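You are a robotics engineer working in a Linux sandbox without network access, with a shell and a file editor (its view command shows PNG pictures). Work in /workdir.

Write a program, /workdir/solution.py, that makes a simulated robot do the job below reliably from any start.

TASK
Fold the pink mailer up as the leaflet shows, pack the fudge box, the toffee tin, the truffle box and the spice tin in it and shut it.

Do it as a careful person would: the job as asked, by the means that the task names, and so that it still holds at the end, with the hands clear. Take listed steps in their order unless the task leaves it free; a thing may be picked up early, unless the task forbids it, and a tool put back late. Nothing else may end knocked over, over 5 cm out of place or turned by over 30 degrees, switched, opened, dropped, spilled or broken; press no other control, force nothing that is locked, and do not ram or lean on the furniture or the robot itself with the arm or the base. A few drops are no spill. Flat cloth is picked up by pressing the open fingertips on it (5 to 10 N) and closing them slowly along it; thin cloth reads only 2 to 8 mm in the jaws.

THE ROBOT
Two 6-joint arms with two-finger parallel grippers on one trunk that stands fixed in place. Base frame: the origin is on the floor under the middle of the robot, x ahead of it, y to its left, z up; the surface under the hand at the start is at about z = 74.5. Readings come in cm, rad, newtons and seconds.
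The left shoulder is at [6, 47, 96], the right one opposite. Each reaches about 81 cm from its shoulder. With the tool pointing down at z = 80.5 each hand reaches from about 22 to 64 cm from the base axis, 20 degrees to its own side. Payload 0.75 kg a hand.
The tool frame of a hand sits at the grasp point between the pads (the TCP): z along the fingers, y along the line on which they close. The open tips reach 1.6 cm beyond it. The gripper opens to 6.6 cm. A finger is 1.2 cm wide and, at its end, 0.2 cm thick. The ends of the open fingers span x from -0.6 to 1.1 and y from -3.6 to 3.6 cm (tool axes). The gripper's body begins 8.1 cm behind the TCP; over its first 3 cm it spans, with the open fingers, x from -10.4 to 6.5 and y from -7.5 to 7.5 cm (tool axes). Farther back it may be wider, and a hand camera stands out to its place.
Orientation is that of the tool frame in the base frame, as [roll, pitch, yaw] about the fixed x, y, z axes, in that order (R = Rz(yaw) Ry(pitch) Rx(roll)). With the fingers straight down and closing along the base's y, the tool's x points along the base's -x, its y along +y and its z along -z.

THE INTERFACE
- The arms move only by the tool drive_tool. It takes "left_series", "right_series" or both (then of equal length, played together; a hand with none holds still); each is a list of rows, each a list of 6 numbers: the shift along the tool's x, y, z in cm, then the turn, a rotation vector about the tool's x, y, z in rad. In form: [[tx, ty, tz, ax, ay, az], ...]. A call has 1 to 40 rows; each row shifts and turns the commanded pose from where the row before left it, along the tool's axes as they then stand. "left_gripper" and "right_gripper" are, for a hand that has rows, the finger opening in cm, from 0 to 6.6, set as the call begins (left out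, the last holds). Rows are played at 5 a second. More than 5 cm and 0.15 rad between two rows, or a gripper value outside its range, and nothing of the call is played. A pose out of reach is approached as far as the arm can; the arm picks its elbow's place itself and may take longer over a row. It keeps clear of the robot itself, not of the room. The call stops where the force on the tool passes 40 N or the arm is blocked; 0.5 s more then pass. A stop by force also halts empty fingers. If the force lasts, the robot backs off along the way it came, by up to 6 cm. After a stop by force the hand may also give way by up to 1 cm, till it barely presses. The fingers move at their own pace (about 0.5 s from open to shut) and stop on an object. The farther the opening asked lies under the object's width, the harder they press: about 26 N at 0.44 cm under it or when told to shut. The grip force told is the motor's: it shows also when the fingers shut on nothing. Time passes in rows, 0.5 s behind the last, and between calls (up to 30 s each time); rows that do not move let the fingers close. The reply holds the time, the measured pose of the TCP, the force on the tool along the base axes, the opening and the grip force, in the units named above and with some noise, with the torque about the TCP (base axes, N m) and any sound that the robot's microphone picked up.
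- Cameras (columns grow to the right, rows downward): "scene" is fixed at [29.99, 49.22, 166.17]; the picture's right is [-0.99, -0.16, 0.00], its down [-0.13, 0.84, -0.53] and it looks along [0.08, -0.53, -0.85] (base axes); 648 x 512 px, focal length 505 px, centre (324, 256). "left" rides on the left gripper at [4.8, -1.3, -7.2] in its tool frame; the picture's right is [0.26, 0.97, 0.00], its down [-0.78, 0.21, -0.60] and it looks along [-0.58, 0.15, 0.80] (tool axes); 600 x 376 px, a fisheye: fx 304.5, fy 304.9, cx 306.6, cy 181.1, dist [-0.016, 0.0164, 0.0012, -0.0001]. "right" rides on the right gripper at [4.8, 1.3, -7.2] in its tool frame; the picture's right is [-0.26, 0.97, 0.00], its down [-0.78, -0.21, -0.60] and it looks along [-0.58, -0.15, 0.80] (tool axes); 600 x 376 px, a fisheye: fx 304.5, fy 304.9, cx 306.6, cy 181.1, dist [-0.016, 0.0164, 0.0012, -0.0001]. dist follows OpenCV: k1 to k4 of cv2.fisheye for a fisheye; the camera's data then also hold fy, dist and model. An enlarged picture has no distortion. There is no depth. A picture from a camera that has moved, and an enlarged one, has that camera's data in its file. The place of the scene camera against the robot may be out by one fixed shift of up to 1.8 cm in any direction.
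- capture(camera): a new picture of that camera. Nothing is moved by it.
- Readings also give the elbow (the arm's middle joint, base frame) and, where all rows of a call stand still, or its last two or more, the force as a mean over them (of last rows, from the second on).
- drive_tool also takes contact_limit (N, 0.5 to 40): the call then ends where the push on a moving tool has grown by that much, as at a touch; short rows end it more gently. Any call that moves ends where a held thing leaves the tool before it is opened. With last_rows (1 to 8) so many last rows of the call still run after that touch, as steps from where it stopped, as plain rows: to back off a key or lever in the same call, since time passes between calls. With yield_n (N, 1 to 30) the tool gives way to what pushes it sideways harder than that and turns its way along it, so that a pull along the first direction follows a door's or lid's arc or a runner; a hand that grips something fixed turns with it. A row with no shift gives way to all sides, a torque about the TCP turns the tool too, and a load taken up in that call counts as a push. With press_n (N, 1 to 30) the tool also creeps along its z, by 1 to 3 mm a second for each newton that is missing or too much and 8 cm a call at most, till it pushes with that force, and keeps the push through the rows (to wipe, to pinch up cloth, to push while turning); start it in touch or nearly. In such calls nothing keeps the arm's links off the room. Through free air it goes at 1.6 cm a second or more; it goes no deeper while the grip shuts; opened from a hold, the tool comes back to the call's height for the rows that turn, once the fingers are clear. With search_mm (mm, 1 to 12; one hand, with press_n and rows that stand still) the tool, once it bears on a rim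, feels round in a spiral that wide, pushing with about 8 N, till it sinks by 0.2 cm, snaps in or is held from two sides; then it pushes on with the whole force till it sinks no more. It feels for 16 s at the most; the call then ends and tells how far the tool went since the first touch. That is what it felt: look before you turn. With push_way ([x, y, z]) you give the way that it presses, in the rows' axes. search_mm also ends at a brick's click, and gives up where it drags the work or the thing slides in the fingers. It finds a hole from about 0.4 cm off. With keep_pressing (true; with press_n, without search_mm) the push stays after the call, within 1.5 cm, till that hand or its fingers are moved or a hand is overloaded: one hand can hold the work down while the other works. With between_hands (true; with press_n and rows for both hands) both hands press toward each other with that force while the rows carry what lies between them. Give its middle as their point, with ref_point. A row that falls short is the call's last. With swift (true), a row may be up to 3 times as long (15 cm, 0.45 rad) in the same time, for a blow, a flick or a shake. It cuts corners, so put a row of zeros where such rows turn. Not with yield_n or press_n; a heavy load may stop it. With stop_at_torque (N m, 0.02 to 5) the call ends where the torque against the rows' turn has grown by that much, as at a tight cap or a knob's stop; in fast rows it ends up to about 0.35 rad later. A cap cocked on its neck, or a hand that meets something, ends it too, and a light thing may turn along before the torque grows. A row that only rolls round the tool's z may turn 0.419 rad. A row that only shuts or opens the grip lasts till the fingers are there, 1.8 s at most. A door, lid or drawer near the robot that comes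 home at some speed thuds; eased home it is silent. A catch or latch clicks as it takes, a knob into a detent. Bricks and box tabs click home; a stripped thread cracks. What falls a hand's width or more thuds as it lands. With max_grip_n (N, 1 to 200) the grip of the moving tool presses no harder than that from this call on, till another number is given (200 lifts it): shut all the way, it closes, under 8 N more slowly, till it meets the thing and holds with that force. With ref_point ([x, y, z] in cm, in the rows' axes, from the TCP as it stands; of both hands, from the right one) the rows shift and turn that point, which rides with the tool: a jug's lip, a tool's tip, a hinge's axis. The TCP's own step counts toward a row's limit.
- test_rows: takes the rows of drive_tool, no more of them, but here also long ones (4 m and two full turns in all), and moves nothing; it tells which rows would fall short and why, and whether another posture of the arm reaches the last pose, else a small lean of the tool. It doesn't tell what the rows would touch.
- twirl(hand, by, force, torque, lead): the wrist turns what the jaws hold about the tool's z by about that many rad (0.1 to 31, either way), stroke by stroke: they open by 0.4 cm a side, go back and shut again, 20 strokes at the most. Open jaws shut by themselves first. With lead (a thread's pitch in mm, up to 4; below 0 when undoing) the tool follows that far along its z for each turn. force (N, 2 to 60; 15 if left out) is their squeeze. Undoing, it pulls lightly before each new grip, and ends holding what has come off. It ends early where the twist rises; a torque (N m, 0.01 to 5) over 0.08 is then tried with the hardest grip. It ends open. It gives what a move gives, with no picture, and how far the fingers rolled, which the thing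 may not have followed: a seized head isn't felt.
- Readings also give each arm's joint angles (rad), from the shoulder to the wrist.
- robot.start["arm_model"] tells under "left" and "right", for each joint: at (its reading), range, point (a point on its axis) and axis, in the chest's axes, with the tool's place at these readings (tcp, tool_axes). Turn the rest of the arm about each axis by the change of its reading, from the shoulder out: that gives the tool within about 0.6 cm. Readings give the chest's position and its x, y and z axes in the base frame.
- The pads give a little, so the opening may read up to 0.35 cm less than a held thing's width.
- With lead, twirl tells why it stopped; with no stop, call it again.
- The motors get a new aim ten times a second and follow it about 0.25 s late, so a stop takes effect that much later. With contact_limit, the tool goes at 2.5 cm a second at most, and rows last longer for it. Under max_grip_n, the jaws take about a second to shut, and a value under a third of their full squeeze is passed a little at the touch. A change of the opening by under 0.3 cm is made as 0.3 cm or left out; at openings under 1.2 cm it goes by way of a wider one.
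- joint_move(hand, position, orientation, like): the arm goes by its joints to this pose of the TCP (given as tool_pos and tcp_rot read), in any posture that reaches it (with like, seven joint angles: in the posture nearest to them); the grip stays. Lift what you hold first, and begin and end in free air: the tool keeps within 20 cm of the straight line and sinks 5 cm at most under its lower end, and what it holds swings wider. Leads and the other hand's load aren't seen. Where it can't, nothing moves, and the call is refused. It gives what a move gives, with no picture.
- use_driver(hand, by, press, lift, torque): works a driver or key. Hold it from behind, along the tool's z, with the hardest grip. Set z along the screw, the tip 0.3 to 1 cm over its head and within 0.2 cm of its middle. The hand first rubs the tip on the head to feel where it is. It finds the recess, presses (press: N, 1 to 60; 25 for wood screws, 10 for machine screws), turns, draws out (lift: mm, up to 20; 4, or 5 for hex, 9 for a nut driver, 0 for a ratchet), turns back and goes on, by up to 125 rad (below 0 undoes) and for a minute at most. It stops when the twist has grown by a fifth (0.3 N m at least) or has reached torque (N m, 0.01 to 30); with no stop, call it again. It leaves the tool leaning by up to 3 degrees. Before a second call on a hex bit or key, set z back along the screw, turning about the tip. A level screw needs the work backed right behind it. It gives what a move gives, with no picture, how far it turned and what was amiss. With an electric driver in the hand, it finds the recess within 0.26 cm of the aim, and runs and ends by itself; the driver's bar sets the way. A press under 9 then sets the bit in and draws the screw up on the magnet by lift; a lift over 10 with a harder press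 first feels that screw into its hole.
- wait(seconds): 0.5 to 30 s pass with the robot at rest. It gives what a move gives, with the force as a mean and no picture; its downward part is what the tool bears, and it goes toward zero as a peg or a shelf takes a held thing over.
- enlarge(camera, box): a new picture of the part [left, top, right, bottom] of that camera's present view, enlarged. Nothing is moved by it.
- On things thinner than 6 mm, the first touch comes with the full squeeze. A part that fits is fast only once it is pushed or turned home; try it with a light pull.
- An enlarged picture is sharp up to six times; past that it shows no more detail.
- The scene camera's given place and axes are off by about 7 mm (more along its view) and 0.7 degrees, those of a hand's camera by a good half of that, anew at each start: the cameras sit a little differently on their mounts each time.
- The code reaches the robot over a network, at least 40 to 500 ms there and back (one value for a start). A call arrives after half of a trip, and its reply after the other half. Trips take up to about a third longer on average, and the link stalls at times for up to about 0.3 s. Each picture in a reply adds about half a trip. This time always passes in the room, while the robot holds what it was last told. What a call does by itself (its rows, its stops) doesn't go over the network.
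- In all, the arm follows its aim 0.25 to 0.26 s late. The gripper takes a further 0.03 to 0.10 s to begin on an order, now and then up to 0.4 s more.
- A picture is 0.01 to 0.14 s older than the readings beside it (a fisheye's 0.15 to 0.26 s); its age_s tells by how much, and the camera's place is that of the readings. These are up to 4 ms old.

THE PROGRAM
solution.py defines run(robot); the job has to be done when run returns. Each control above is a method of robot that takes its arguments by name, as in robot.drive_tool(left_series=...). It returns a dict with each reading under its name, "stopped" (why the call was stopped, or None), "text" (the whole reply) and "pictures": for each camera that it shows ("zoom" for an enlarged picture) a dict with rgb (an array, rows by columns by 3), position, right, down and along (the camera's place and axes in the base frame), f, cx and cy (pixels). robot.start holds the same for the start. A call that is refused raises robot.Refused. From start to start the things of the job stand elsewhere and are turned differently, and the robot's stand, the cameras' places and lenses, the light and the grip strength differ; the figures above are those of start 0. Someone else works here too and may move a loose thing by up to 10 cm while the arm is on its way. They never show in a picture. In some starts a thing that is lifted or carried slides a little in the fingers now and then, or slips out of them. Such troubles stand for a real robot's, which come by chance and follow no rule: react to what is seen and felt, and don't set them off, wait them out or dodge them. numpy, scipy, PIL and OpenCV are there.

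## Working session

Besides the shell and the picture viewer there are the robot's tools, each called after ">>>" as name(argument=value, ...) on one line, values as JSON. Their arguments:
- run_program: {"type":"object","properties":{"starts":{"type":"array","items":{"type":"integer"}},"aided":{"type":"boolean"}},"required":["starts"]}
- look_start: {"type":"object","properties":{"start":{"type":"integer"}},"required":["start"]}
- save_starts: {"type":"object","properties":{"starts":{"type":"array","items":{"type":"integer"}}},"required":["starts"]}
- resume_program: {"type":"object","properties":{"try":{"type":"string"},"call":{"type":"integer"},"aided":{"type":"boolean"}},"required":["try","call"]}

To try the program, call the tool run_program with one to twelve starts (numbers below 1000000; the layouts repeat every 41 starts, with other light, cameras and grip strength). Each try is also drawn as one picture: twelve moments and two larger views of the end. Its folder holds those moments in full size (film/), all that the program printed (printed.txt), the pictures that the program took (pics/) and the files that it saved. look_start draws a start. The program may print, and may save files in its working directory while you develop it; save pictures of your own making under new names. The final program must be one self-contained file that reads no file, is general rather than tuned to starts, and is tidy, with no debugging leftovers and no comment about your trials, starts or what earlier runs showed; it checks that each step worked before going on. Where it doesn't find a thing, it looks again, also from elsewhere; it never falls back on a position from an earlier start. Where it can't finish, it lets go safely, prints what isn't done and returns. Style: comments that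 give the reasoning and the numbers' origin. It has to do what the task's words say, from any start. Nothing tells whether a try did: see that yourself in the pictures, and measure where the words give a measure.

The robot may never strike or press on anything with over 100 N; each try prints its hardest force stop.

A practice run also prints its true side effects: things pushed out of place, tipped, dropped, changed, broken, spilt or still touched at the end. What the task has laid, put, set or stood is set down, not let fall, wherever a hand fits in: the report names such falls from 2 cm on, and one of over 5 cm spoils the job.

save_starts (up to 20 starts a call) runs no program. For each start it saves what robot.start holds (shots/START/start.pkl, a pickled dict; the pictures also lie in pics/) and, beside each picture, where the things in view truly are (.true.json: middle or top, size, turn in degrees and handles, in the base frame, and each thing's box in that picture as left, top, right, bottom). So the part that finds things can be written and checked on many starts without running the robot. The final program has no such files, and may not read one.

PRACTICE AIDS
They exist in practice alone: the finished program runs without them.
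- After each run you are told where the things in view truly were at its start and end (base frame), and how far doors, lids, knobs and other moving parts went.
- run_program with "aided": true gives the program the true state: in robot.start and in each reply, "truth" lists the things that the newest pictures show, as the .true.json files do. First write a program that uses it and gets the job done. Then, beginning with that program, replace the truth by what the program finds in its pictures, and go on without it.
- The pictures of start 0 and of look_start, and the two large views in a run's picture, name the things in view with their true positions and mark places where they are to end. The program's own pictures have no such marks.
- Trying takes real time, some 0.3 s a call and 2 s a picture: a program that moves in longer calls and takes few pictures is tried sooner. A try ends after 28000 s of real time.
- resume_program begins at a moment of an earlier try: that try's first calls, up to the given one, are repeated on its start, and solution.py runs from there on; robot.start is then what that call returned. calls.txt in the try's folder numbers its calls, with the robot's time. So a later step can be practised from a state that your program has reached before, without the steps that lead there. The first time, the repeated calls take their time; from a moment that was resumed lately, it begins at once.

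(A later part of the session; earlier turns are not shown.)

```bash
cd /workdir && wc -l src/*.py dev/wrap.py && cat src/6_fold.py
```

```text
   366 src/1_geometry.py
   250 src/2_vision.py
    52 src/3_items.py
   343 src/4_motion.py
   132 src/5_look.py
   446 src/6_fold.py
   172 src/7_close.py
   164 dev/wrap.py
  1925 total

# ----------------------------------------------------------------------------------- folding

# A crease springs back to about half of the angle that it was bent to, so each is bent well past
# its place. Way points are given for the left side and mirrored.
FLOOR_SPOTS = np.array([(1, -3), (3, -3), (3, -7), (-3.5, -7)])
SHOULDER_DOWN, SHOULDER_PLAY = np.eye(6)[1], 0.045      # rad between the aims at which it sinks and rises
# Tilt, lean along the edge and swivel of the hand in the two goes of a pry.
PRY_STYLES = (((20, 15, 12), (40, 15, 15)), ((13, 20, 25), (33, 10, 10)), ((13, 10, 10), (25, 20, 15)))


def mirror(side, points):
    return np.array(points, float) * (1, side, 1)[:np.shape(points)[-1]]


def scoop(out, tilt, along, finger):
    """Axes of an open hand whose given finger lies toward out and lowest, leaning along the edge too."""
    level = np.c_[finger * np.cross(Z, out), finger * out, -Z]
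    return rot(out, -along) @ rot(np.cross(Z, out), tilt) @ level


def from_front(tilt, lean_about_u=0):
    """Closing along v and leaning toward the front wall, the camera's bracket away from the lid."""
    return rot(X, -lean_about_u) @ rot(Y, -tilt) @ DOWN @ rot(Z, 180)


def chain_of(side, angles):
    return {on_side(side, part): angle for part, angle in zip(('outer', 'top', 'inner'), angles)}


class Folder(Eyes):
    """The moves that make a tray of the flat blank."""

    attempt = 0

    def angle(self, part, side=0):
        return self.mailer.angles[on_side(side, part) if side else part]

    def point(self, panel, angles, point):
        return card_point(panel, {**self.mailer.angles, **angles}, point)

    def until(self, done, move, failure, tries=5):
        """Makes the move and looks, till it is seen to be done."""
        for attempt in range(tries):
            if done():
                return
            self.attempt = attempt
            try:
                move()
            except Setback as setback:
                print('Trying again:', setback)
                self.recover()
            self.look()
        if not done():
            raise GiveUp(failure)

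    def recover(self):
        """Opens the fingers off whatever they pinch and draws the hands back."""
        for arm in self.arms:
            arm.load_radius = 0.0
            try:
                self.play({arm: arm.q[None]}, {arm: arm.opening + 1.5}, max_grip_n=200)
                self.withdraw([arm], back=5, up=1)
            except Setback:
                pass

    def either_hand(self, planner):
        """The better of the two hands' plans; the hands take turns at being favoured."""
        return min((planner(arm) for arm in self.arms),
                   key=lambda plan: plan.cost + 0.3 * (plan.arm is self.arms[self.attempt // 2 % 2]) * (self.attempt > 1))

    def release(self, plan):
        if plan.holder is not None:
            self.withdraw([self.other(plan.arm)], up=3)

    def perform(self, plan, step):
        self.begin(plan)
        self.follow({plan.arm: plan.stroke}, step)
        self.release(plan)

    # Getting under the flat card.

    def pry_plan(self, arm, u, v, height, shape, spots):
        """Two goes at an edge: the first leaves it a little off the table, so that the second, with the
        finger laid flatter, slides under it."""
        edge, out, strokes = np.array([u, v * arm.side, 0]), arm.side * Y, []
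        points = edge + [0.9 * out + 3 * Z, 0.7 * out + 0.7 * Z, height * Z - 1.6 * out]
        for (i, styles), finger, way in itertools.product(enumerate(PRY_STYLES), (1, -1), (1, -1)):
            axes = [rot(Z, way * swivel) @ scoop(out, tilt, way * along, finger) for tilt, along, swivel in styles]
            corners = [tip(finger, grip) - 0.5 * np.sign(each[2, 0]) * X for each in axes for grip in (OPEN, OPEN, 3.6)]
            strokes.append(Stroke([*points, *points], np.repeat(axes, 3, 0), corners, OPEN,
                                  cost=0.2 * ((i - self.attempt) % len(PRY_STYLES))))
        return self.plan(arm, strokes, [{}, {}, shape] * 2, mirror(arm.side, spots), bare=7.2, sink=1.3)

    def pry(self, plan, span, height):
        self.begin(plan)
        self.lift_edge(plan.arm, plan.stroke[:2], span, height)
        self.approach({plan.arm: plan.stroke[3:]})
        self.lift_edge(plan.arm, plan.stroke[3:5], span, height - 1)
        self.release(plan)

    def lift_edge(self, arm, stroke, span, height):
        """Lifts a flat panel, span from its crease, by friction on its cut edge.

        The lower corner of one finger is set on the table and closed against the edge with a weak grip,
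        which keeps the push even while the hand rises along the edge's arc. The table's pressure is dosed
        with the shoulder joint alone, since friction hides such small forces from the readings.
        """
        out = self.mailer.axes @ (arm.side * Y)

        def corner_height(q):
            position, axes = pose_of(arm.side, q)
            return (position + axes @ stroke.tips[0])[2] - TABLE

        self.follow({arm: stroke}, 1)
        slack = (arm.commanded - arm.measured)[1]
        sinking = (corner_height(arm.q) - corner_height(arm.q + 1e-3 * SHOULDER_DOWN)) / 1e-3
        touch = np.outer(np.linspace(0.25, 1, 4), SHOULDER_DOWN) * (corner_height(arm.q) + 0.9) / sinking
        self.play({arm: arm.commanded + arm.errors[:6] + touch}, raw=True)
        position, axes = arm.pose()
        inward = np.linspace(arm.q, joints_for(arm.side, position - 1.1 * out, axes), 3)[1:]
        self.play({arm: inward + (slack + 0.01) * SHOULDER_DOWN}, {arm: 1.6}, hold=3, raw=True, max_grip_n=4.5)
        lead = (arm.commanded - arm.measured) * (1 - SHOULDER_DOWN)
        self.play({arm: [arm.q + lead + (slack + 0.007) * SHOULDER_DOWN]}, hold=0, raw=True)
        lead = (arm.commanded - arm.measured) * (1 - SHOULDER_DOWN) + (slack - SHOULDER_PLAY) * SHOULDER_DOWN
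        (position, axes), rise = arm.pose(), np.linspace(0, height, int(height / 0.35) + 1)[:, None]
        arc = joints_for(arm.side, position + 1.15 * rise * Z - (span - np.sqrt(span ** 2 - rise ** 2)) * out, axes)
        self.play({arm: np.r_[[arm.q + 0.015 * SHOULDER_DOWN], arc] + lead}, hold=0, raw=True)
        position, axes = arm.pose()
        self.play({arm: arm.line([(position + 1.5 * (out + Z), axes)], 1)}, {arm: OPEN}, hold=0, max_grip_n=200)

    def tilt_plan(self, arm, part, crease, u, root, top):
        """Pinches a raised wing or ear and swings the stiffer panel that carries it off the table."""
        side, panel, sense = arm.side, on_side(arm.side, part), np.sign(u)
        swings, strokes = (0, top / 3, 2 * top / 3, top, top / 2), []
        entry = mirror(side, [(u, root + 8.5, 2.5), (u, root + 7.4, 0.45), (u, root + 3.5, 0.45)])
        for tilt, swivel, slip in itertools.product((44, 36, 28), range(-30, 31, 10), (0, 0.3, 0.6)):
            held = [self.point(panel, {crease: swing, panel: 89 - tilt}, (u, side * (root + 2.3), CARD / 2)) for swing in swings]
            axes = [lean(side, 44) @ rot(Y, swivel)] * 3        # the pads can turn on the card
            axes += [rot(Y, -sense * swing) @ lean(side, tilt) @ rot(Y, swivel + slip * sense * swing) for swing in swings]
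            strokes.append(Stroke([*entry, *held], axes, [tip(side, 4.5)] * 3 + [tip()] * 5, [4.5] * 3 + [0] * 5,
                                  cost=0.01 * (abs(swivel) + 44 - tilt) + 0.5 * slip))
        shapes = [{}, {}, {panel: 20}] + [{crease: swing, panel: 50} for swing in swings]
        return self.plan(arm, strokes, shapes, mirror(side, FLOOR_SPOTS), bare=6)

    def tilt(self, plan):
        self.begin(plan)
        self.follow({plan.arm: plan.stroke[:4]}, 0.8, hold=2)
        self.follow({plan.arm: plan.stroke[3:]})
        self.let_go([plan.arm], 3.5, back=6)
        self.release(plan)

    def lift_by(self, part, crease, u, root, rim, top, spots, rests):
        """The next move toward getting a panel off the table by one of its two wings or ears, which reach
        from root to rim. rests are the angles at which the panel's creases then stay."""
        def planner(arm):
            tilting = self.tilt_plan(arm, part, crease, u, root, top)
            if self.angle(part, arm.side) > 8:
                return tilting
            prying = self.pry_plan(arm, u, rim, 3.2, {on_side(arm.side, part): 40}, spots)
            return prying._replace(cost=prying.cost + tilting.cost + 1)

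        plan = self.either_hand(planner)
        self.hopes = {on_side(plan.arm.side, part): 22}
        if self.angle(part, plan.arm.side) > 8:
            self.hopes.update(rests)
            self.tilt(plan)
        else:
            self.pry(plan, rim - root, 3.2)

    # Back wall and lid.

    def sweep_plan(self, arm):
        """One open finger slips under the lid beside the flap and sweeps it upright."""
        side, back, lid, swings = arm.side, self.angle('back'), self.angle('lid'), (8, 20, 35, 55, 75, 90, 103)
        shapes = [{}] * 3 + [{'back': max(swing, back), 'lid': lid + min(swing, 12)} for swing in (*swings, 75, 45, 45)]
        places = [(6.2, -1.1)] * len(swings) + [(6.2, -2), (6.2, -3.5), (18, -3.5)]
        points = [*mirror(side, [(23, 11, 3.5), (23, 10, 0.45), (22.7, 6.6, 0.45)])]
        points += [self.point('lid', {**shape, 'lid': shape['lid'] - 3}, (22.5, side * v, w)) for shape, (v, w) in zip(shapes[3:], places)]
        strokes = [Stroke(points, [rot(Z, side * swivel) @ rot(Y, -min(share * swing + lid * (swing > 0), most)) @ lean(side, min(45 + swing, tilt))
                                   for swing in (0, 0, 0, *swings, 75, 55, 55)], tip(side, OPEN), OPEN,
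                          cost=0.01 * (abs(swivel) + abs(tilt - 62)) + 0.6 - share)
                   for swivel in (-10, 0, 10, 20) for share, most in ((0.6, 58), (0.5, 45), (0.35, 30)) for tilt in (54, 62, 70)]
        return self.plan(arm, strokes, shapes, mirror(side, [(3, -3), (-3.5, -7), (3, -12), (2, -17.5)]), bare=7)

    def lift_lid(self):
        if self.point('lid', {}, (FLAP_ROOT, 0, 0))[2] > 1.2:
            plan = self.either_hand(self.sweep_plan)
            self.hopes = {'back': 39, 'lid': 11}
            self.begin(plan)
            self.follow({plan.arm: plan.stroke[:3]}, 0.9)
            self.follow({plan.arm: plan.stroke[2:]}, 2.5)
            self.release(plan)
        else:
            self.lift_by('wing', 'back', 17.8, 8.15, 13.05, 60, [(17.6, v) for v in (3, 0, -3, -6)] + [(14, -3)], {'back': 2, 'lid': 10})

    def bend_back_plan(self, arm):
        """The shut fingers push the lid from behind, lower and lower, till the back wall lies over the floor."""
        side, back, lid = arm.side, self.angle('back'), self.angle('lid')
        # Back wall, lid, point on the lid (u, v, w), tilt of the hand.
        table = [(back, lid, 21.5, 16, -4.5, 62), (back, lid, 21.5, 5.5, -4, 62), (back + 4, lid + 3, 21, 5.5, -0.5, 62)]
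        table += [(max(swing, back + 4), 23, 21, 5.5, -0.5, 62) for swing in (55, 70, 85, 100)]
        table += [(115, 20, 19, 3, -0.3, 40), (130, 15, 16, 3, -0.3, 40), (145, 5, 12, 3, -0.3, 40), (125, 5, 12, 5.5, -0.3, 40),
                  (100, 5, 12, 5.5, -0.3, 40), (80, 5, 12, 5.5, -0.3, 40), (62, 5, 12, 5.5, -0.3, 40), (62, 5, 12, 20, -3, 45)]
        shapes = [{'back': row[0], 'lid': row[1]} for row in table]
        points = [self.point('lid', shape, mirror(side, row[2:5])) for shape, row in zip(shapes, table)]
        shapes[-2:] = [{'back': 75}] * 2
        strokes = [Stroke(points, [lean(side, row[5], first if row[5] > 50 else then) for row in table])
                   for first in (90, 100, 110) for then in (100, 115, 130)]
        return self.plan(arm, strokes, shapes, mirror(side, [(2, -17.5), (0, -13)]), bare=6)

    def bend_back(self):
        self.hopes = {'back': 72, 'lid': 11}
        self.perform(self.either_hand(self.bend_back_plan), 2)

    def raise_back_wall(self):
        self.until(lambda: self.angle('back') > 25, self.lift_lid, 'the lid does not come off the table', 10)
        self.until(lambda: self.angle('back') > 60, self.bend_back, 'the back wall does not stay up')

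    # Front wall and ears.

    def working_place(self):
        """Far enough from the slab for a hand at the front wall, square to the robot and clear of the boards."""
        start, ends = self.mailer.vector()[:3], np.array([(u, v, 0.5) for u in (-6, 0, 6) for v in (-21.5, 21.5)])

        def cost(place):
            way = min(self.room.gap(Mailer(*pose).to_base(ends)).min() for pose in np.linspace(start, place, 5)[1:])
            return (crowding(self.room.gap(Mailer(*place).to_base(ends)).min() - 2.5) + crowding(way)
                    + np.abs(place - (35.5, 0, 0)) @ (0.05, 0.02, 0.01))

        return min(np.array(list(itertools.product((35.5, 37), range(-12, 9, 2), range(-12, 13, 6)))), key=cost)

    def drag(self, place):
        """Both hands press on the flat side walls and slide the mailer."""
        spots = {arm: self.descent(Stroke([(1, 17.5 * arm.side, CARD)], self.mailer.axes.T @ DOWN), 10) for arm in self.arms}
        self.approach(spots)
        self.follow(spots, 0.8)
        start = self.mailer.vector()[:3]
        pull = 3 * unit(np.r_[(place - start)[:2], 1e-6]) - 10 * Z
        self.play({arm: loaded(arm.side, self.carried(arm, spot, place, 0.8, 2.3), pull, tip()) for arm, spot in spots.items()})
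        self.mailer = Mailer(*place, self.mailer.angles)
        self.withdraw(self.arms, up=3)

    def carried(self, arm, stroke, place, step=1.0, turn=5.0):
        """Rows in which the hand keeps the stroke's last pose on the mailer while that goes to place."""
        start = self.mailer.vector()[:3]
        count = int(max(np.linalg.norm((place - start)[:2]) / step, abs(place[2] - start[2]) / turn)) + 2
        poses = [stroke.pose(Mailer(*pose), -1) for pose in np.linspace(start, place, count)]
        return joints_for(arm.side, *(np.array(part) for part in zip(*poses)))

    def settle(self):
        place = self.working_place()
        self.until(lambda: (np.abs(self.mailer.vector()[:3] - place) < (2, 3, 7)).all(), lambda: self.drag(place),
                   'the mailer does not slide to its working place')

    def bend_front_plan(self, arm):
        """One open finger hooks under the front wall's edge and pushes the wall over."""
        front, v = self.angle('front'), 4.5 * arm.side
        below = min(1.7, self.point('front', {}, (-11.48, v, 0))[2] - 0.4)

        def under(angle):
            return self.point('front', {'front': angle}, (-11.48, v, 0)) + (0.22 * below + 0.25, 0, -0.97 * below)

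        swings = [front] + [swing for swing in range(25, 122, 12) if swing > front + 5]
        points = [under(front) + (-1.3, 0, 2), under(front) - 1.2 * X]
        points += [under(swing) if swing < 77 else self.point('front', {'front': swing}, (-9.9, v, 0)) for swing in swings]
        points += [self.point('front', {'front': swing}, (-9.9, v, -0.8)) for swing in (95, 70, 50)] + [(-10.3, v, 8)]
        shapes = [{'front': swing} for swing in (front, front, *swings, 95, 70, 56, 56)]
        strokes = [Stroke(points, scoop(-X, tilt, along, finger), tip(finger, OPEN), OPEN, cost=0.1 * (tilt < 10))
                   for finger in (1, -1) for along in range(-30, 31, 10) for tilt in (13, 7)]
        return self.plan(arm, strokes, shapes, mirror(arm.side, [(3, -3), (3, -7)]), bare=7.2)

    def lift_front(self):
        if self.angle('front') > 9:
            self.hopes = {'front': 56}
            self.perform(self.either_hand(self.bend_front_plan), 1.1)
        else:
            self.lift_by('front ear', 'front', -8.4, 9.0, 14.23, 46, FLOOR_SPOTS, {'front': 14})

    def raise_front_wall(self):
        self.until(lambda: self.angle('front') > 42, self.lift_front, 'the front wall does not stay up', 10)

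    def fold_ear(self, arm, part):
        """The shut fingers come behind an ear and push it round till it lies against its wall."""
        side, ear, sense = arm.side, on_side(arm.side, part), 1 if part == 'back ear' else -1
        now = self.mailer.angles[ear]
        # Angle, height on the wall, distance from the ear's crease, distance behind it.
        table = [(now, 3.2, 8, 2), (now, 3.2, 4, 1.6)]
        table += [(swing, np.interp(swing, (20, 100), (3, 1.7)), np.interp(swing, (60, 110), (3.8, 4.3)), 0.2)
                  for swing in np.linspace(now + 5, 178, 9)]
        table += [(swing, 2, 4.3, 0.2) for swing in (130, 100, 70)] + [(60, 4, 8, 1.5)]
        points = [self.point(ear, {ear: swing}, (sense * (HALF_DEPTH + up), side * (9 + out), -behind)) for swing, up, out, behind in table]
        shapes = [{ear: max(row[0], 85) if i > 10 else row[0]} for i, row in enumerate(table)]
        strokes = [Stroke(points, [lean(side, tilt, 90 + sense * np.interp(row[0], (30, 150), (first, then)), roll) for row in table])
                   for tilt in (52, 40, 30) for first in (0, 15) for then in (0, -20, -40) for roll in (0, 90, -90)]
        self.hopes = {ear: 85, part.split()[0]: self.angle(part.split()[0])}
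        self.perform(self.plan(arm, strokes, shapes, mirror(side, [(0, -3), (0, -7), (2, -13)])), 1.2)

    def fold_ears(self):
        for arm, part in itertools.product(self.arms, ('back ear', 'front ear')):
            self.until(lambda: self.angle(part, arm.side) > 68, lambda: self.fold_ear(arm, part), 'an ear does not stay folded')

    # Side walls.

    def rim_of_side(self, side):
        return self.point(on_side(side, 'inner'), {}, (0, 21.35 * side, 0))

    def lift_side(self, arm):
        side = arm.side
        if self.rim_of_side(side)[2] < 0.9:
            self.hopes = chain_of(side, (1, 12, 3))
            return self.pry(self.pry_plan(arm, 0, 21.35, 5, chain_of(side, (20, 10, 10)), [(0, -3), (0, 0), (0, 3)]), 9, 5)
        # The fingertips' v and w, and the three creases.
        table = np.array([(23.5, 2.5, 1, 12, 3), (23, 0.5, 1, 12, 3), (20.3, 0.5, 1, 12, 3), (19, 1.7, 10, 12, 4), (17.5, 4, 18, 25, 10),
                          (15, 7, 20, 42, 16), (12.5, 8.4, 45, 40, 15), (11, 8.6, 60, 36, 12), (15, 9, 30, 25, 8), (20, 9, 28, 22, 6)])
        strokes = [Stroke(np.c_[0 * table[:, 0], side * table[:, 0], table[:, 1]], lean(side, tilt, bearing, roll), cost=0.01 * abs(tilt - 38))
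                   for tilt in (30, 38, 45) for bearing in (60, 75, 90) for roll in (0, 180)]
        self.hopes = chain_of(side, (28, 22, 6))
        self.perform(self.plan(arm, strokes, [chain_of(side, row[2:]) for row in table], mirror(side, [(0, -3), (0, 0), (0, 3)]), bare=6), 1.1)

    def raise_sides(self):
        for arm in self.arms:
            self.until(lambda: self.rim_of_side(arm.side)[2] > 4.5, lambda: self.lift_side(arm), 'a side wall does not come up', 8)

    def front_grasp(self, v, axes):
        """The stroke that takes the front wall between the fingers and stands it upright."""
        u = min(self.point('front', {}, (-11.5, v, 0))[0] + 2, -HALF_DEPTH)
        return Stroke([(u, v, 2.1) - 6.5 * axes[:, 2], (u, v, 2.1), (-HALF_DEPTH, v, 2.1)], axes, grips=(OPEN, OPEN, 0))

    def grasp(self, arm, stroke):
        self.approach({arm: stroke}, park=True)
        self.follow({arm: stroke[:2]}, 1.5)
        self.follow({arm: stroke[1:]}, 0.6, hold=3)
        if not 0.08 < arm.opening < 1.6:
            raise Setback('the wall is not between the fingers')

    def carry(self, arm, stroke, place):
        self.play({arm: self.carried(arm, stroke, place)})
        self.mailer = Mailer(*place, self.mailer.angles)

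    def carry_margin(self, arm, stroke, place):
        rows = self.carried(arm, stroke, place)
        return joint_margin(rows).min() if np.abs(np.diff(rows, axis=0)).max() < 1 else -1

    def nearest_turn(self, yaw):
        return self.mailer.yaw + (yaw - self.mailer.yaw + 180) % 360 - 180

    def turn(self, x, yaw):
        """Slides the mailer by its front wall to x on the middle line, turned to yaw."""
        near = self.nearest_turn(yaw)
        options = [(arm, self.front_grasp(v, lean(1, 0, 90, roll)), np.array([x, 0, goal]))
                   for arm in self.arms for v in (-4, 4) for roll in (90, -90) for goal in (near - 360, near, near + 360)
                   if abs(goal - self.mailer.yaw) < 230]
        arm, stroke, place = max(options, key=lambda option: self.carry_margin(*option))
        self.hopes = {'front': self.angle('front')}
        self.grasp(arm, stroke)
        self.carry(arm, stroke, place)
        self.let_go([arm], OPEN)

    def turn_to(self, x, yaw, within):
        self.until(lambda: (np.abs(self.mailer.vector()[:3] - (x, 0, self.nearest_turn(yaw))) < within).all(),
                   lambda: self.turn(x, yaw), 'the mailer cannot be turned')

    def is_locked(self, side):
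        """An outer wall whose tabs are not in their slots springs far back."""
        return self.angle('outer', side) > 80 and self.angle('top', side) + self.angle('inner', side) > 165

    def roll_in(self, arm, side):
        """Raises a side wall, rolls its inner half over the ears and squeezes the tabs into their slots.

        The inner finger drags the inner wall down while the outer one, leaning on the outer wall, keeps
        that upright; the squeeze comes low down, where it swings the tabs home.
        """
        # The inner fingertip's v and w, tilt, opening, inward push, and the three creases.
        table = np.array([
            (23.5, 3, 38, 0, 0, 5, 10, 15), (23, 0.8, 38, 0, 0, 5, 10, 15), (19.5, 0.8, 38, 0, 0, 5, 10, 15), (17.5, 4, 38, 0, 0, 20, 25, 15),
            (15, 7, 42, 0, 0, 28, 40, 15), (12.5, 8.4, 45, 0, 1, 45, 40, 15), (10, 8.6, 45, 0, 2, 70, 35, 12),
            (10, 8.6, 45, 3.7, 2, 70, 35, 12), (8, 8.3, 45, 3.7, 3, 90, 35, 12), (6.8, 7.3, 44, 3.7, 4, 90, 50, 15),
            (6.2, 5.9, 30, 3.7, 4, 90, 75, 20), (5.8, 4.5, 14, 3.7, 3, 90, 90, 30), (5.7, 3.3, 3, 3.7, 2, 90, 90, 45),
            (6.4, 2.8, 0, 3, 1, 90, 90, 55), (6.4, 0.9, 0, 3, 1, 90, 90, 65), (8.4, 1.2, 0, 1, 0, 90, 88, 88)])
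        v, w, tilts, grips, pushes = table[:, :5].T
        strokes = [Stroke(np.c_[1.6 + 0 * v, side * v, w],
                          [from_front(np.interp(tilt, (10, 32), (last, first)), side * tilt) for tilt in tilts],
                          [tip(side, grip) for grip in grips], grips, np.outer(pushes, -side * Y), 0.01 * abs(last - first))
                   for first in (0, 7, 14, 21, 28) for last in (21, 28, 35)]
        plan = self.plan(arm, strokes, [chain_of(side, row[5:]) for row in table], bare=9.5, beside=self.other(arm).q)
        self.hopes = chain_of(side, (90, 82, 98))
        self.approach({arm: plan.stroke})
        self.follow({arm: plan.stroke}, 1)
        self.set_grip([arm], 0, hold=4)
        self.let_go([arm], 4, back=8)

    def seat(self, arm, side):
        """Presses the rolled wall's top down, so that the tabs sit fully in their slots."""
        spots = [Stroke([(-2.5, 8.5 * side, 6.4)], rot(Y, -tilt) @ DOWN @ rot(Z, roll), cost=0.01 * abs(tilt - 22))
                 for tilt in (12, 22, 32) for roll in (90, -90, 180)]
        descent = self.descent(self.plan(arm, spots, [{}], bare=3.5, beside=self.other(arm).q).stroke, 18)
        self.hopes = chain_of(side, (90, 91, 89))
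        self.approach({arm: descent})
        self.follow({arm: descent}, 0.8, hold=2)
        self.withdraw([arm], up=3)

    def lock_side(self, holder, side):
        self.look(holder)
        self.roll_in(self.other(holder), side)
        self.look(holder)
        if self.angle('outer', side) > 80 and self.angle('top', side) + self.angle('inner', side) > 150:
            self.seat(self.other(holder), side)

    def lock_at_slab(self):
        """Front and back wall must both stand upright while the first side is rolled in, and only one hand
        is free to hold: so it pinches the front wall and backs the back wall against the slab."""
        self.turn_to(35, 180, (4, 4, 20))
        yaw = self.nearest_turn(180)
        at_slab, clear = np.array([SLAB_FACE + HALF_DEPTH + CARD / 2, 0, yaw]), np.array([33, 0, yaw])
        stroke = max((self.front_grasp(-3.5, lean(-1, 35, 90, roll)) for roll in (90, -90)),
                     key=lambda stroke: stroke.axes[0, 2, 0] + 5 * min(self.carry_margin(self.left, stroke, at_slab), 0.1))
        self.hopes = {'front': 90}
        self.grasp(self.left, stroke)
        try:
            self.carry(self.left, stroke, at_slab)
            self.mailer, self.hopes = self.mailer.folded({'front': 90, 'back': 90}), {'front': 90, 'back': 90}
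            for _ in range(2):
                self.push([self.left], -10 * X - 4 * Z, hold=2)
            self.lock_side(self.left, 1)
        except Setback:
            self.let_go([self.right], self.right.opening + 2)
            raise
        finally:        # at the slab it overhangs the table's edge, so it is never let go there
            self.travel({self.right: self.parking(self.right)})
            self.carry(self.left, stroke, clear)
            self.hopes = {**self.hopes, 'front': 85, 'back': 85}
        self.let_go([self.left], OPEN)

    def lock_second_side(self):
        """The finished wall keeps front and back upright now, and is a handle for the other hand."""
        self.turn_to(33, 180, (2.5, 4, 12))
        handle = np.array([-1.5, 9, 3.4])
        self.grasp(self.right, Stroke([handle - 6 * from_front(25)[:, 2], handle, handle], from_front(25), grips=(4, 4, 0)))
        self.push([self.right], -6 * Z)
        self.lock_side(self.right, -1)
        self.let_go([self.right], 4)

    def lock_sides(self):
        self.until(lambda: self.is_locked(1), self.lock_at_slab, 'the first side wall does not lock')
        self.until(lambda: self.is_locked(-1), self.lock_second_side, 'the second side wall does not lock')
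```

```bash
cd /workdir && cat src/1_geometry.py
```

```text
"""Folds the pink mailer, packs the two boxes and the two tins in it and shuts it.

The mailer is kept as a model of hinged panels that is fitted to the hand cameras' pictures after
every move. Each move is laid out in the mailer's own frame, checked in the pictures and done again
if it has not taken. Lengths are in cm, forces in N, joints in rad and all other angles in degrees.
"""
import itertools
import re
from collections import namedtuple

import cv2
import numpy as np
from scipy.ndimage import map_coordinates
from scipy.spatial import cKDTree
from scipy.spatial.transform import Rotation

X, Y, Z = np.eye(3)
TABLE = 74.5
SLAB_FACE, SLAB_BOTTOM, SLAB_TOP = 17.35, 76.0, 81.3    # the plate that the arms stand on
DOWN = np.diag([-1.0, 1.0, -1.0])                       # fingers down, closing along y
OPEN = 6.6


class Setback(Exception):
    """A move could not be carried through; the hands withdraw and it may be done again."""


class GiveUp(Exception):
    """The job cannot be finished."""


# ---------------------------------------------------------------------------------- geometry

def unit(vector):
    return np.asarray(vector, float) / np.linalg.norm(vector)


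def rot(axis, degrees):
    x, y, z = unit(axis)
    cross, angle = np.array([[0, -z, y], [z, 0, -x], [-y, x, 0]]), np.radians(degrees)
    return np.eye(3) + np.sin(angle) * cross + (1 - np.cos(angle)) * cross @ cross


def spin(axis, angle):
    """Rotations about the axis 0, 1 or 2 by an array of angles in rad."""
    out, i, j = np.zeros(np.shape(angle) + (3, 3)), (axis + 1) % 3, (axis + 2) % 3
    out[..., axis, axis] = 1
    out[..., i, i] = out[..., j, j] = np.cos(angle)
    out[..., j, i], out[..., i, j] = np.sin(angle), -np.sin(angle)
    return out


def rotvec(matrix):
    return Rotation.from_matrix(matrix).as_rotvec()


def matrix_of(vector):
    return Rotation.from_rotvec(vector).as_matrix()


def tool_axes(z, y):
    """Tool axes with the fingers along z, closing as nearly along y as may be."""
    z = unit(z)
    y = unit(y - z * (z @ y))
    return np.c_[np.cross(y, z), y, z]


def pieces(start, end, step, turn):
    """Number of equal pieces, none longer than step or turning more than turn, between two poses."""
    length = np.linalg.norm(end[0] - start[0]) / step
    return max(1, int(np.ceil(max(length, np.linalg.norm(rotvec(start[1].T @ end[1])) / turn))))


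def between(start, end, count):
    """Positions and axes of count poses that lead evenly from start to end."""
    share = np.arange(1, count + 1)[:, None] / count
    return start[0] + share * (end[0] - start[0]), start[1] @ matrix_of(share * rotvec(start[1].T @ end[1]))


def twists(axes, points=None):
    """Motions as rows (velocity of the origin, spin): shifts along the axes or turns about them."""
    axes = np.atleast_2d(axes)
    return np.c_[axes, 0 * axes] if points is None else np.c_[np.cross(points, axes), axes]


def edge_points(outline, step):
    """Points along a closed outline with the direction of their edge."""
    points, directions = [], []
    for a, b in zip(outline, np.roll(outline, -1, 0)):
        count = max(1, round(np.linalg.norm(b - a) / step))
        points += [a + (b - a) * (i + 0.5) / count for i in range(count)]
        directions += [unit(b - a)] * count
    return np.array(points), np.array(directions)


# -------------------------------------------------------------------------------------- arms

# From the robot's arm model. The third of its seven joints stays at zero, which leaves six.
UPPER_ARM, ELBOW_BEND, FOREARM, WRIST_TO_TCP = 30.585, 0.196, 30.0, 19.98
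JOINT_LOW = np.array([-3.05, -1.82, ELBOW_BEND + 0.15, -3.05, 0.12, -3.05])   # short of a straight elbow or wrist
JOINT_HIGH = np.array([3.05, 1.22, 3.11, 3.05, 2.2, 3.05])
JOINT_STIFFNESS = np.array([160, 200, 200, 50, 150, 8.0])   # N m per rad, measured by pressing on the table


def shoulder(side):
    return np.array([6.0, 47.0 * side, 96.0])


def chain(side, q):
    """Tool position, tool axes, elbow, wrist and the six joint axes at the joint angles q (..., 6)."""
    base = spin(2, q[..., 0])
    fore = base @ spin(1, q[..., 1] + q[..., 2])
    rolled = fore @ spin(2, q[..., 3])
    tool = rolled @ spin(1, q[..., 4]) @ spin(2, q[..., 5])
    elbow = shoulder(side) + UPPER_ARM * (base @ spin(1, q[..., 1] + ELBOW_BEND))[..., 2]
    wrist = elbow + FOREARM * fore[..., 2]
    axes = [base[..., 2], base[..., 1], base[..., 1], fore[..., 2], rolled[..., 1], tool[..., 2]]
    return wrist + WRIST_TO_TCP * tool[..., 2], tool, elbow, wrist, np.stack(axes, -2)


def pose_of(side, q):
    return chain(side, q)[:2]


def joint_twists(side, q):
    _, _, elbow, wrist, axes = chain(side, q)
    return twists(axes, np.array([shoulder(side), shoulder(side), elbow, wrist, wrist, wrist]))


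def joints_for(side, position, axes):
    """Joint angles, elbow up, for tool poses (..., 3) and (..., 3, 3)."""
    reach = position - WRIST_TO_TCP * axes[..., 2] - shoulder(side)
    out, bearing = np.hypot(reach[..., 0], reach[..., 1]), np.arctan2(reach[..., 1], reach[..., 0])
    cosine = (out ** 2 + reach[..., 2] ** 2 - UPPER_ARM ** 2 - FOREARM ** 2) / (2 * UPPER_ARM * FOREARM)
    elbow = np.arccos(np.clip(cosine, -1, 1))
    upper = np.arctan2(out, reach[..., 2]) - np.arctan2(FOREARM * np.sin(elbow), UPPER_ARM + FOREARM * np.cos(elbow))
    wrist = np.swapaxes(spin(2, bearing) @ spin(1, upper + elbow), -1, -2) @ axes
    return np.stack([bearing, upper - ELBOW_BEND, elbow + ELBOW_BEND, np.arctan2(wrist[..., 1, 2], wrist[..., 0, 2]),
                     np.arccos(np.clip(wrist[..., 2, 2], -1, 1)), np.arctan2(wrist[..., 2, 1], -wrist[..., 2, 0])], -1)


def joint_margin(q):
    return np.minimum(q - JOINT_LOW, JOINT_HIGH - q).min(-1)


def loaded(side, q, force, point):
    """Aims at which the soft joints, held at q (n, 6), press with the tool point with these forces."""
    def place(angles):
        position, axes = pose_of(side, angles)
        return position + axes @ point

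    metres_per_rad = (place(q[:, None] + 1e-5 * np.eye(6)) - place(q)[:, None]) * 1e3
    return q + (metres_per_rad * np.broadcast_to(force, (len(q), 3))[:, None]).sum(2) / JOINT_STIFFNESS


def tip(finger=0, opening=0.0):
    """Tool point at the end of the finger on the +y (1) or -y (-1) side, or of both when shut."""
    return np.array([0.25, finger * (opening / 2 + 0.06), 1.6])


def lean(side, tilt, bearing=90, roll=0):
    """Tool axes for a hand that leans by tilt: to the given side at bearing 90, toward -x at 0."""
    return rot(Z, side * (90 - bearing)) @ rot(X, -side * tilt) @ DOWN @ rot(Z, side * roll)


def hand_balls(side, opening):
    """The hand as balls (x, y, z, radius) in tool axes; the sizes are read off its pictures."""
    finger = ((1.2, (0.2,), 0.35, 0.45), (2.4, (-0.45, 0.6), 0.7, 0.55), (3.6, (-0.9, 0.8), 1.0, 0.7),
              (5.0, (-1.4, 1.0), 1.35, 0.9), (6.8, (-2, 0, 1.6), 1.7, 1.05), (8.3, (-1, 1), 1.7, 1.1))
    fingers = [(x, sign * (opening / 2 + y), 1.6 - back, radius)
               for sign in (1, -1) for back, xs, y, radius in finger for x in xs]
    rail = [(x, y, -8.7, 1.6) for x in (-0.8, 0.8) for y in np.linspace(-6.4, 6.4, 7)]
    bracket = [(-9.3, -0.8, -11.3, 2.3), (-9.3, 0.8, -11.3, 2.3), (-7.6, 0, -12.7, 2.5), (-4.5, 0, -12.2, 1.6)]
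    camera = [(5.3, -1.3 * side, -8, 1.5), (3.3, -side, -9, 1.2)]
    return np.array(fingers + rail + bracket + camera + [(0, 0, -12, 3.3), (0, 0, -16, 3.3), (0, 0, -20, 3.6)])


def arm_balls(side, q, opening):
    """Centres (n, balls, 3) and radii of the balls of hand and forearm at the joint angles q (n, 6)."""
    position, axes, elbow, wrist, _ = chain(side, q)
    hand = hand_balls(side, opening)
    forearm = wrist[:, None] + np.linspace(0.15, 1, 6)[:, None] * (elbow - wrist)[:, None]
    centres = position[:, None] + hand[:, :3] @ np.swapaxes(axes, 1, 2)
    return np.concatenate([centres, forearm], 1), np.r_[hand[:, 3], np.full(6, 4.0)]


def ball_gap(centres, radii, others, other_radii):
    """Least gap between each of n sets of balls (n, a, 3) and the set others (b, 3)."""
    middle = others.mean(0)
    a, b = (centres - middle).astype(np.float32), (others - middle).astype(np.float32)
    distance = np.sqrt(np.maximum((a ** 2).sum(-1)[..., None] + (b ** 2).sum(-1) - 2 * a @ b.T, 0))
    return ((distance - other_radii).min(-1) - radii).min(-1)


# ------------------------------------------------------------------------------- the mailer

# The flat blank, measured in pictures from above. Its frame lies in the middle of the floor's
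# underside: u toward the lid, v to the left, w up. A panel has a parent, a point of its crease,
# the direction in which it extends from the crease, and an outline; it folds upward.
CARD = 0.3
HALF_DEPTH, WALL_HEIGHT, LID_LENGTH = 5.65, 5.85, 10.92
LID_ROOT = HALF_DEPTH + WALL_HEIGHT
FLAP_ROOT = LID_ROOT + LID_LENGTH


def on_side(side, part):
    return ('left ' if side > 0 else 'right ') + part


def cut_blank():
    def mirrored(outline):
        return [(u, -v) for u, v in outline[::-1]]

    ear = [(6.0, 9.0), (11.27, 9.0), (11.09, 11.77), (9.69, 14.23), (6.4, 14.23), (6.0, 13.83)]
    middle = {
        'floor': (None, 0, 0, [(5.65, 9.3), (-5.65, 9.3)]),
        'front': ('floor', -HALF_DEPTH, -1, [(-5.65, 9), (-11.48, 9), (-11.48, 1.05), (-10.74, 0.74), (-10.43, 0.01)]),
        'back': ('floor', HALF_DEPTH, 1, [(11.5, 9.0), (5.65, 9.0)]),
        'lid': ('back', LID_ROOT, 1, [(22.42, 8.15), (11.5, 8.15)]),
        'flap': ('lid', FLAP_ROOT, 1, [(27.65, 5.6), (27.48, 6.4), (27, 7.1), (26.3, 7.57), (25.5, 7.73), (22.42, 7.73)])}
    lateral = {
        'outer': ('floor', 9.3, [(-5.65, 9.3), (5.65, 9.3), (5.82, 9.9), (5.82, 15.1), (-5.82, 15.1), (-5.82, 9.9)]),
        'top': ('outer', 15.1, [(-5.4, 15.1), (5.4, 15.1), (5.37, 15.8), (-5.37, 15.8)]),
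        'inner': ('top', 15.8, [(-5.37, 15.8), (5.37, 15.8), (5.08, 21.35), (-5.08, 21.35)]),
        'back ear': ('back', 9.0, ear),
        'front ear': ('front', 9.0, [(-u, v) for u, v in ear[::-1]]),
        'wing': ('lid', 8.15, [(11.75, 8.15), (21.75, 8.15), (20.08, 13.05), (16.4, 13.05), (15.0, 12.25),
                               (13.8, 11.4), (12.9, 10.57), (12.25, 9.75), (11.85, 8.93)])}
    panels = {name: (parent, u * X, way * X, np.array(half + mirrored(half)))
              for name, (parent, u, way, half) in middle.items()}
    for side, (name, (parent, v, outline)) in itertools.product((1, -1), lateral.items()):
        panels[on_side(side, name)] = (on_side(side, parent) if parent in lateral else parent, side * v * Y, side * Y,
                                       np.array(outline if side > 0 else mirrored(outline)))
    return panels


PANELS = cut_blank()
NAMES = list(PANELS)
CREASES = NAMES[1:]
PARENT = [NAMES.index(PANELS[name][0] or name) for name in NAMES]
CREASE_POINT = np.array([PANELS[name][1] + CARD / 2 * Z for name in NAMES])
CREASE_AXIS = np.array([np.cross(PANELS[name][2], Z) for name in NAMES])
PANEL_BOX = np.array([[PANELS[name][3].min(0), PANELS[name][3].max(0)] for name in NAMES])
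SLOTS = [np.array([(1.8, 8.42), (4.16, 8.42), (4.16, 8.89), (1.8, 8.89)]) * (a, b) for a in (1, -1) for b in (1, -1)]


def ancestry():
    """[i, j] tells whether the panel i turns with the crease of the panel j."""
    moves = np.eye(len(NAMES), dtype=bool)
    for i, parent in enumerate(PARENT):
        moves[i] |= moves[parent]
    return moves


def blank_chart():
    """The number of the panel (-1 for none) under each square millimetre of the flat blank."""
    chart = np.full((600, 600), -1, np.int32)
    for i, name in enumerate(NAMES):
        cv2.fillPoly(chart, [np.round(PANELS[name][3][:, ::-1] * 10 + 300).astype(np.int32)], i)
    return chart


MOVES_WITH, CHART = ancestry(), blank_chart()


def panel_at(points):
    cells = np.clip(np.nan_to_num(points[..., :2]) * 10 + 300.5, 0, 599).astype(int)
    return CHART[cells[..., 0], cells[..., 1]]


def blank_edges():
    """Samples of all outlines: panel, point, direction, outward direction, and crease (0 if cut)."""
    columns = []
    loops = [(i, PANELS[name][3], 1) for i, name in enumerate(NAMES)] + [(0, slot, -1) for slot in SLOTS]
    for i, outline, sense in loops:
        points, along = edge_points(outline, 0.5)
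        outward = along[:, ::-1] * (1, -1) * sense * np.sign(cv2.contourArea(outline.astype(np.float32), True))
        beyond = panel_at(points + 0.15 * outward)
        joined = (np.take(PARENT, beyond) == i) | (beyond == PARENT[i])
        crease = np.where((beyond >= 0) & joined & (sense > 0), np.maximum(beyond, i), 0)
        tabs = (np.abs(points[:, 1]) > 21.3) & (np.abs(np.abs(points[:, 0]) - 3) < 1.1)
        columns.append([part[~tabs] for part in (np.full(len(points), i), points, along, outward, crease)])
    return [np.concatenate(part) for part in zip(*columns)]


def blank_outlines():
    """Corners of all panels with points between them (a fisheye bends lines): panel, point, starts."""
    outlines = [np.concatenate([np.linspace(a, b, int(np.linalg.norm(b - a) / 3) + 1, endpoint=False)
                                for a, b in zip(PANELS[name][3], np.roll(PANELS[name][3], -1, 0))]) for name in NAMES]
    counts = [len(outline) for outline in outlines]
    return np.repeat(np.arange(len(NAMES)), counts), np.concatenate(outlines), np.cumsum(counts)[:-1]


EDGE_PANEL, EDGE_POINT, EDGE_ALONG, EDGE_OUT, EDGE_CREASE = blank_edges()
OUTLINE_PANEL, OUTLINE_POINT, OUTLINE_STARTS = blank_outlines()
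Edges = namedtuple('Edges', 'panel points pixels normals bare weights')     # bare: no card lies behind it


def panel_frames(angles):
    """Axes and origins that take each panel from the flat blank to its place in the mailer's frame."""
    turns = matrix_of(CREASE_AXIS * np.radians([angles.get(name, 0.0) for name in NAMES])[:, None])
    shifts = CREASE_POINT - np.einsum('kij,kj->ki', turns, CREASE_POINT)
    for i in range(1, len(NAMES)):
        shifts[i] = shifts[PARENT[i]] + turns[PARENT[i]] @ shifts[i]
        turns[i] = turns[PARENT[i]] @ turns[i]
    return turns, shifts


def card_point(panel, angles, point):
    """Where a point given on the flat blank comes to lie when the creases stand at these angles."""
    turns, shifts = panel_frames(angles)
    return turns[NAMES.index(panel)] @ np.array(point, float) + shifts[NAMES.index(panel)]


class Mailer:
    """Place, heading and crease angles of the mailer."""

    def __init__(self, x, y, yaw, angles=()):
        self.origin, self.yaw, self.axes = np.array([x, y, TABLE]), yaw, rot(Z, yaw)
        self.angles = {**dict.fromkeys(CREASES, 0.0), **dict(angles)}

    def vector(self):
        return np.r_[self.origin[:2], self.yaw, [self.angles[name] for name in CREASES]]

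    @staticmethod
    def from_vector(vector):
        return Mailer(*vector[:3], zip(CREASES, vector[3:]))

    def folded(self, angles):
        return Mailer(*self.origin[:2], self.yaw, {**self.angles, **angles})

    def frames(self):
        turns, shifts = panel_frames(self.angles)
        return self.axes @ turns, self.origin + shifts @ self.axes.T

    def twists(self):
        """The motion for a change of each number of the vector by one."""
        turns, shifts = self.frames()
        axes = np.einsum('kij,kj->ki', turns, CREASE_AXIS)[1:]
        points = (np.einsum('kij,kj->ki', turns, CREASE_POINT) + shifts)[1:]
        return np.r_[twists([X, Y]), np.radians(twists(np.r_[[Z], axes], np.r_[[self.origin], points]))]

    def to_base(self, points):
        return self.origin + np.asarray(points, float) @ self.axes.T

    def tool_pose(self, points, axes, tips):
        """Poses in the base frame that put the tool points tips at points of the mailer's frame."""
        return self.to_base(points - np.einsum('...ij,...j->...i', axes, tips)), self.axes @ axes

    def rim(self):
        """Points along the panels' outlines, on their undersides."""
        turns, shifts = self.frames()
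        return np.einsum('nij,nj->ni', turns[EDGE_PANEL, :, :2], EDGE_POINT) + shifts[EDGE_PANEL]

    def gap(self, points):
        """Distance of points from the nearest panel, each taken as its bounding rectangle."""
        least = np.full(points.shape[:-1], 99.0)
        for name, turn, shift, (low, high) in zip(NAMES, *self.frames(), PANEL_BOX):
            local = (points - shift) @ turn
            beside = np.maximum(np.maximum(low - local[..., :2], local[..., :2] - high), 0)
            if name.endswith('wing'):       # its rear corner is cut away
                beside[..., 0] = np.maximum(beside[..., 0], 0.7 * (np.abs(local[..., 1]) - local[..., 0] + 2.5))
            least = np.minimum(least, np.sqrt((beside ** 2).sum(-1) + (local[..., 2] - CARD / 2) ** 2) - CARD / 2)
        return least
```

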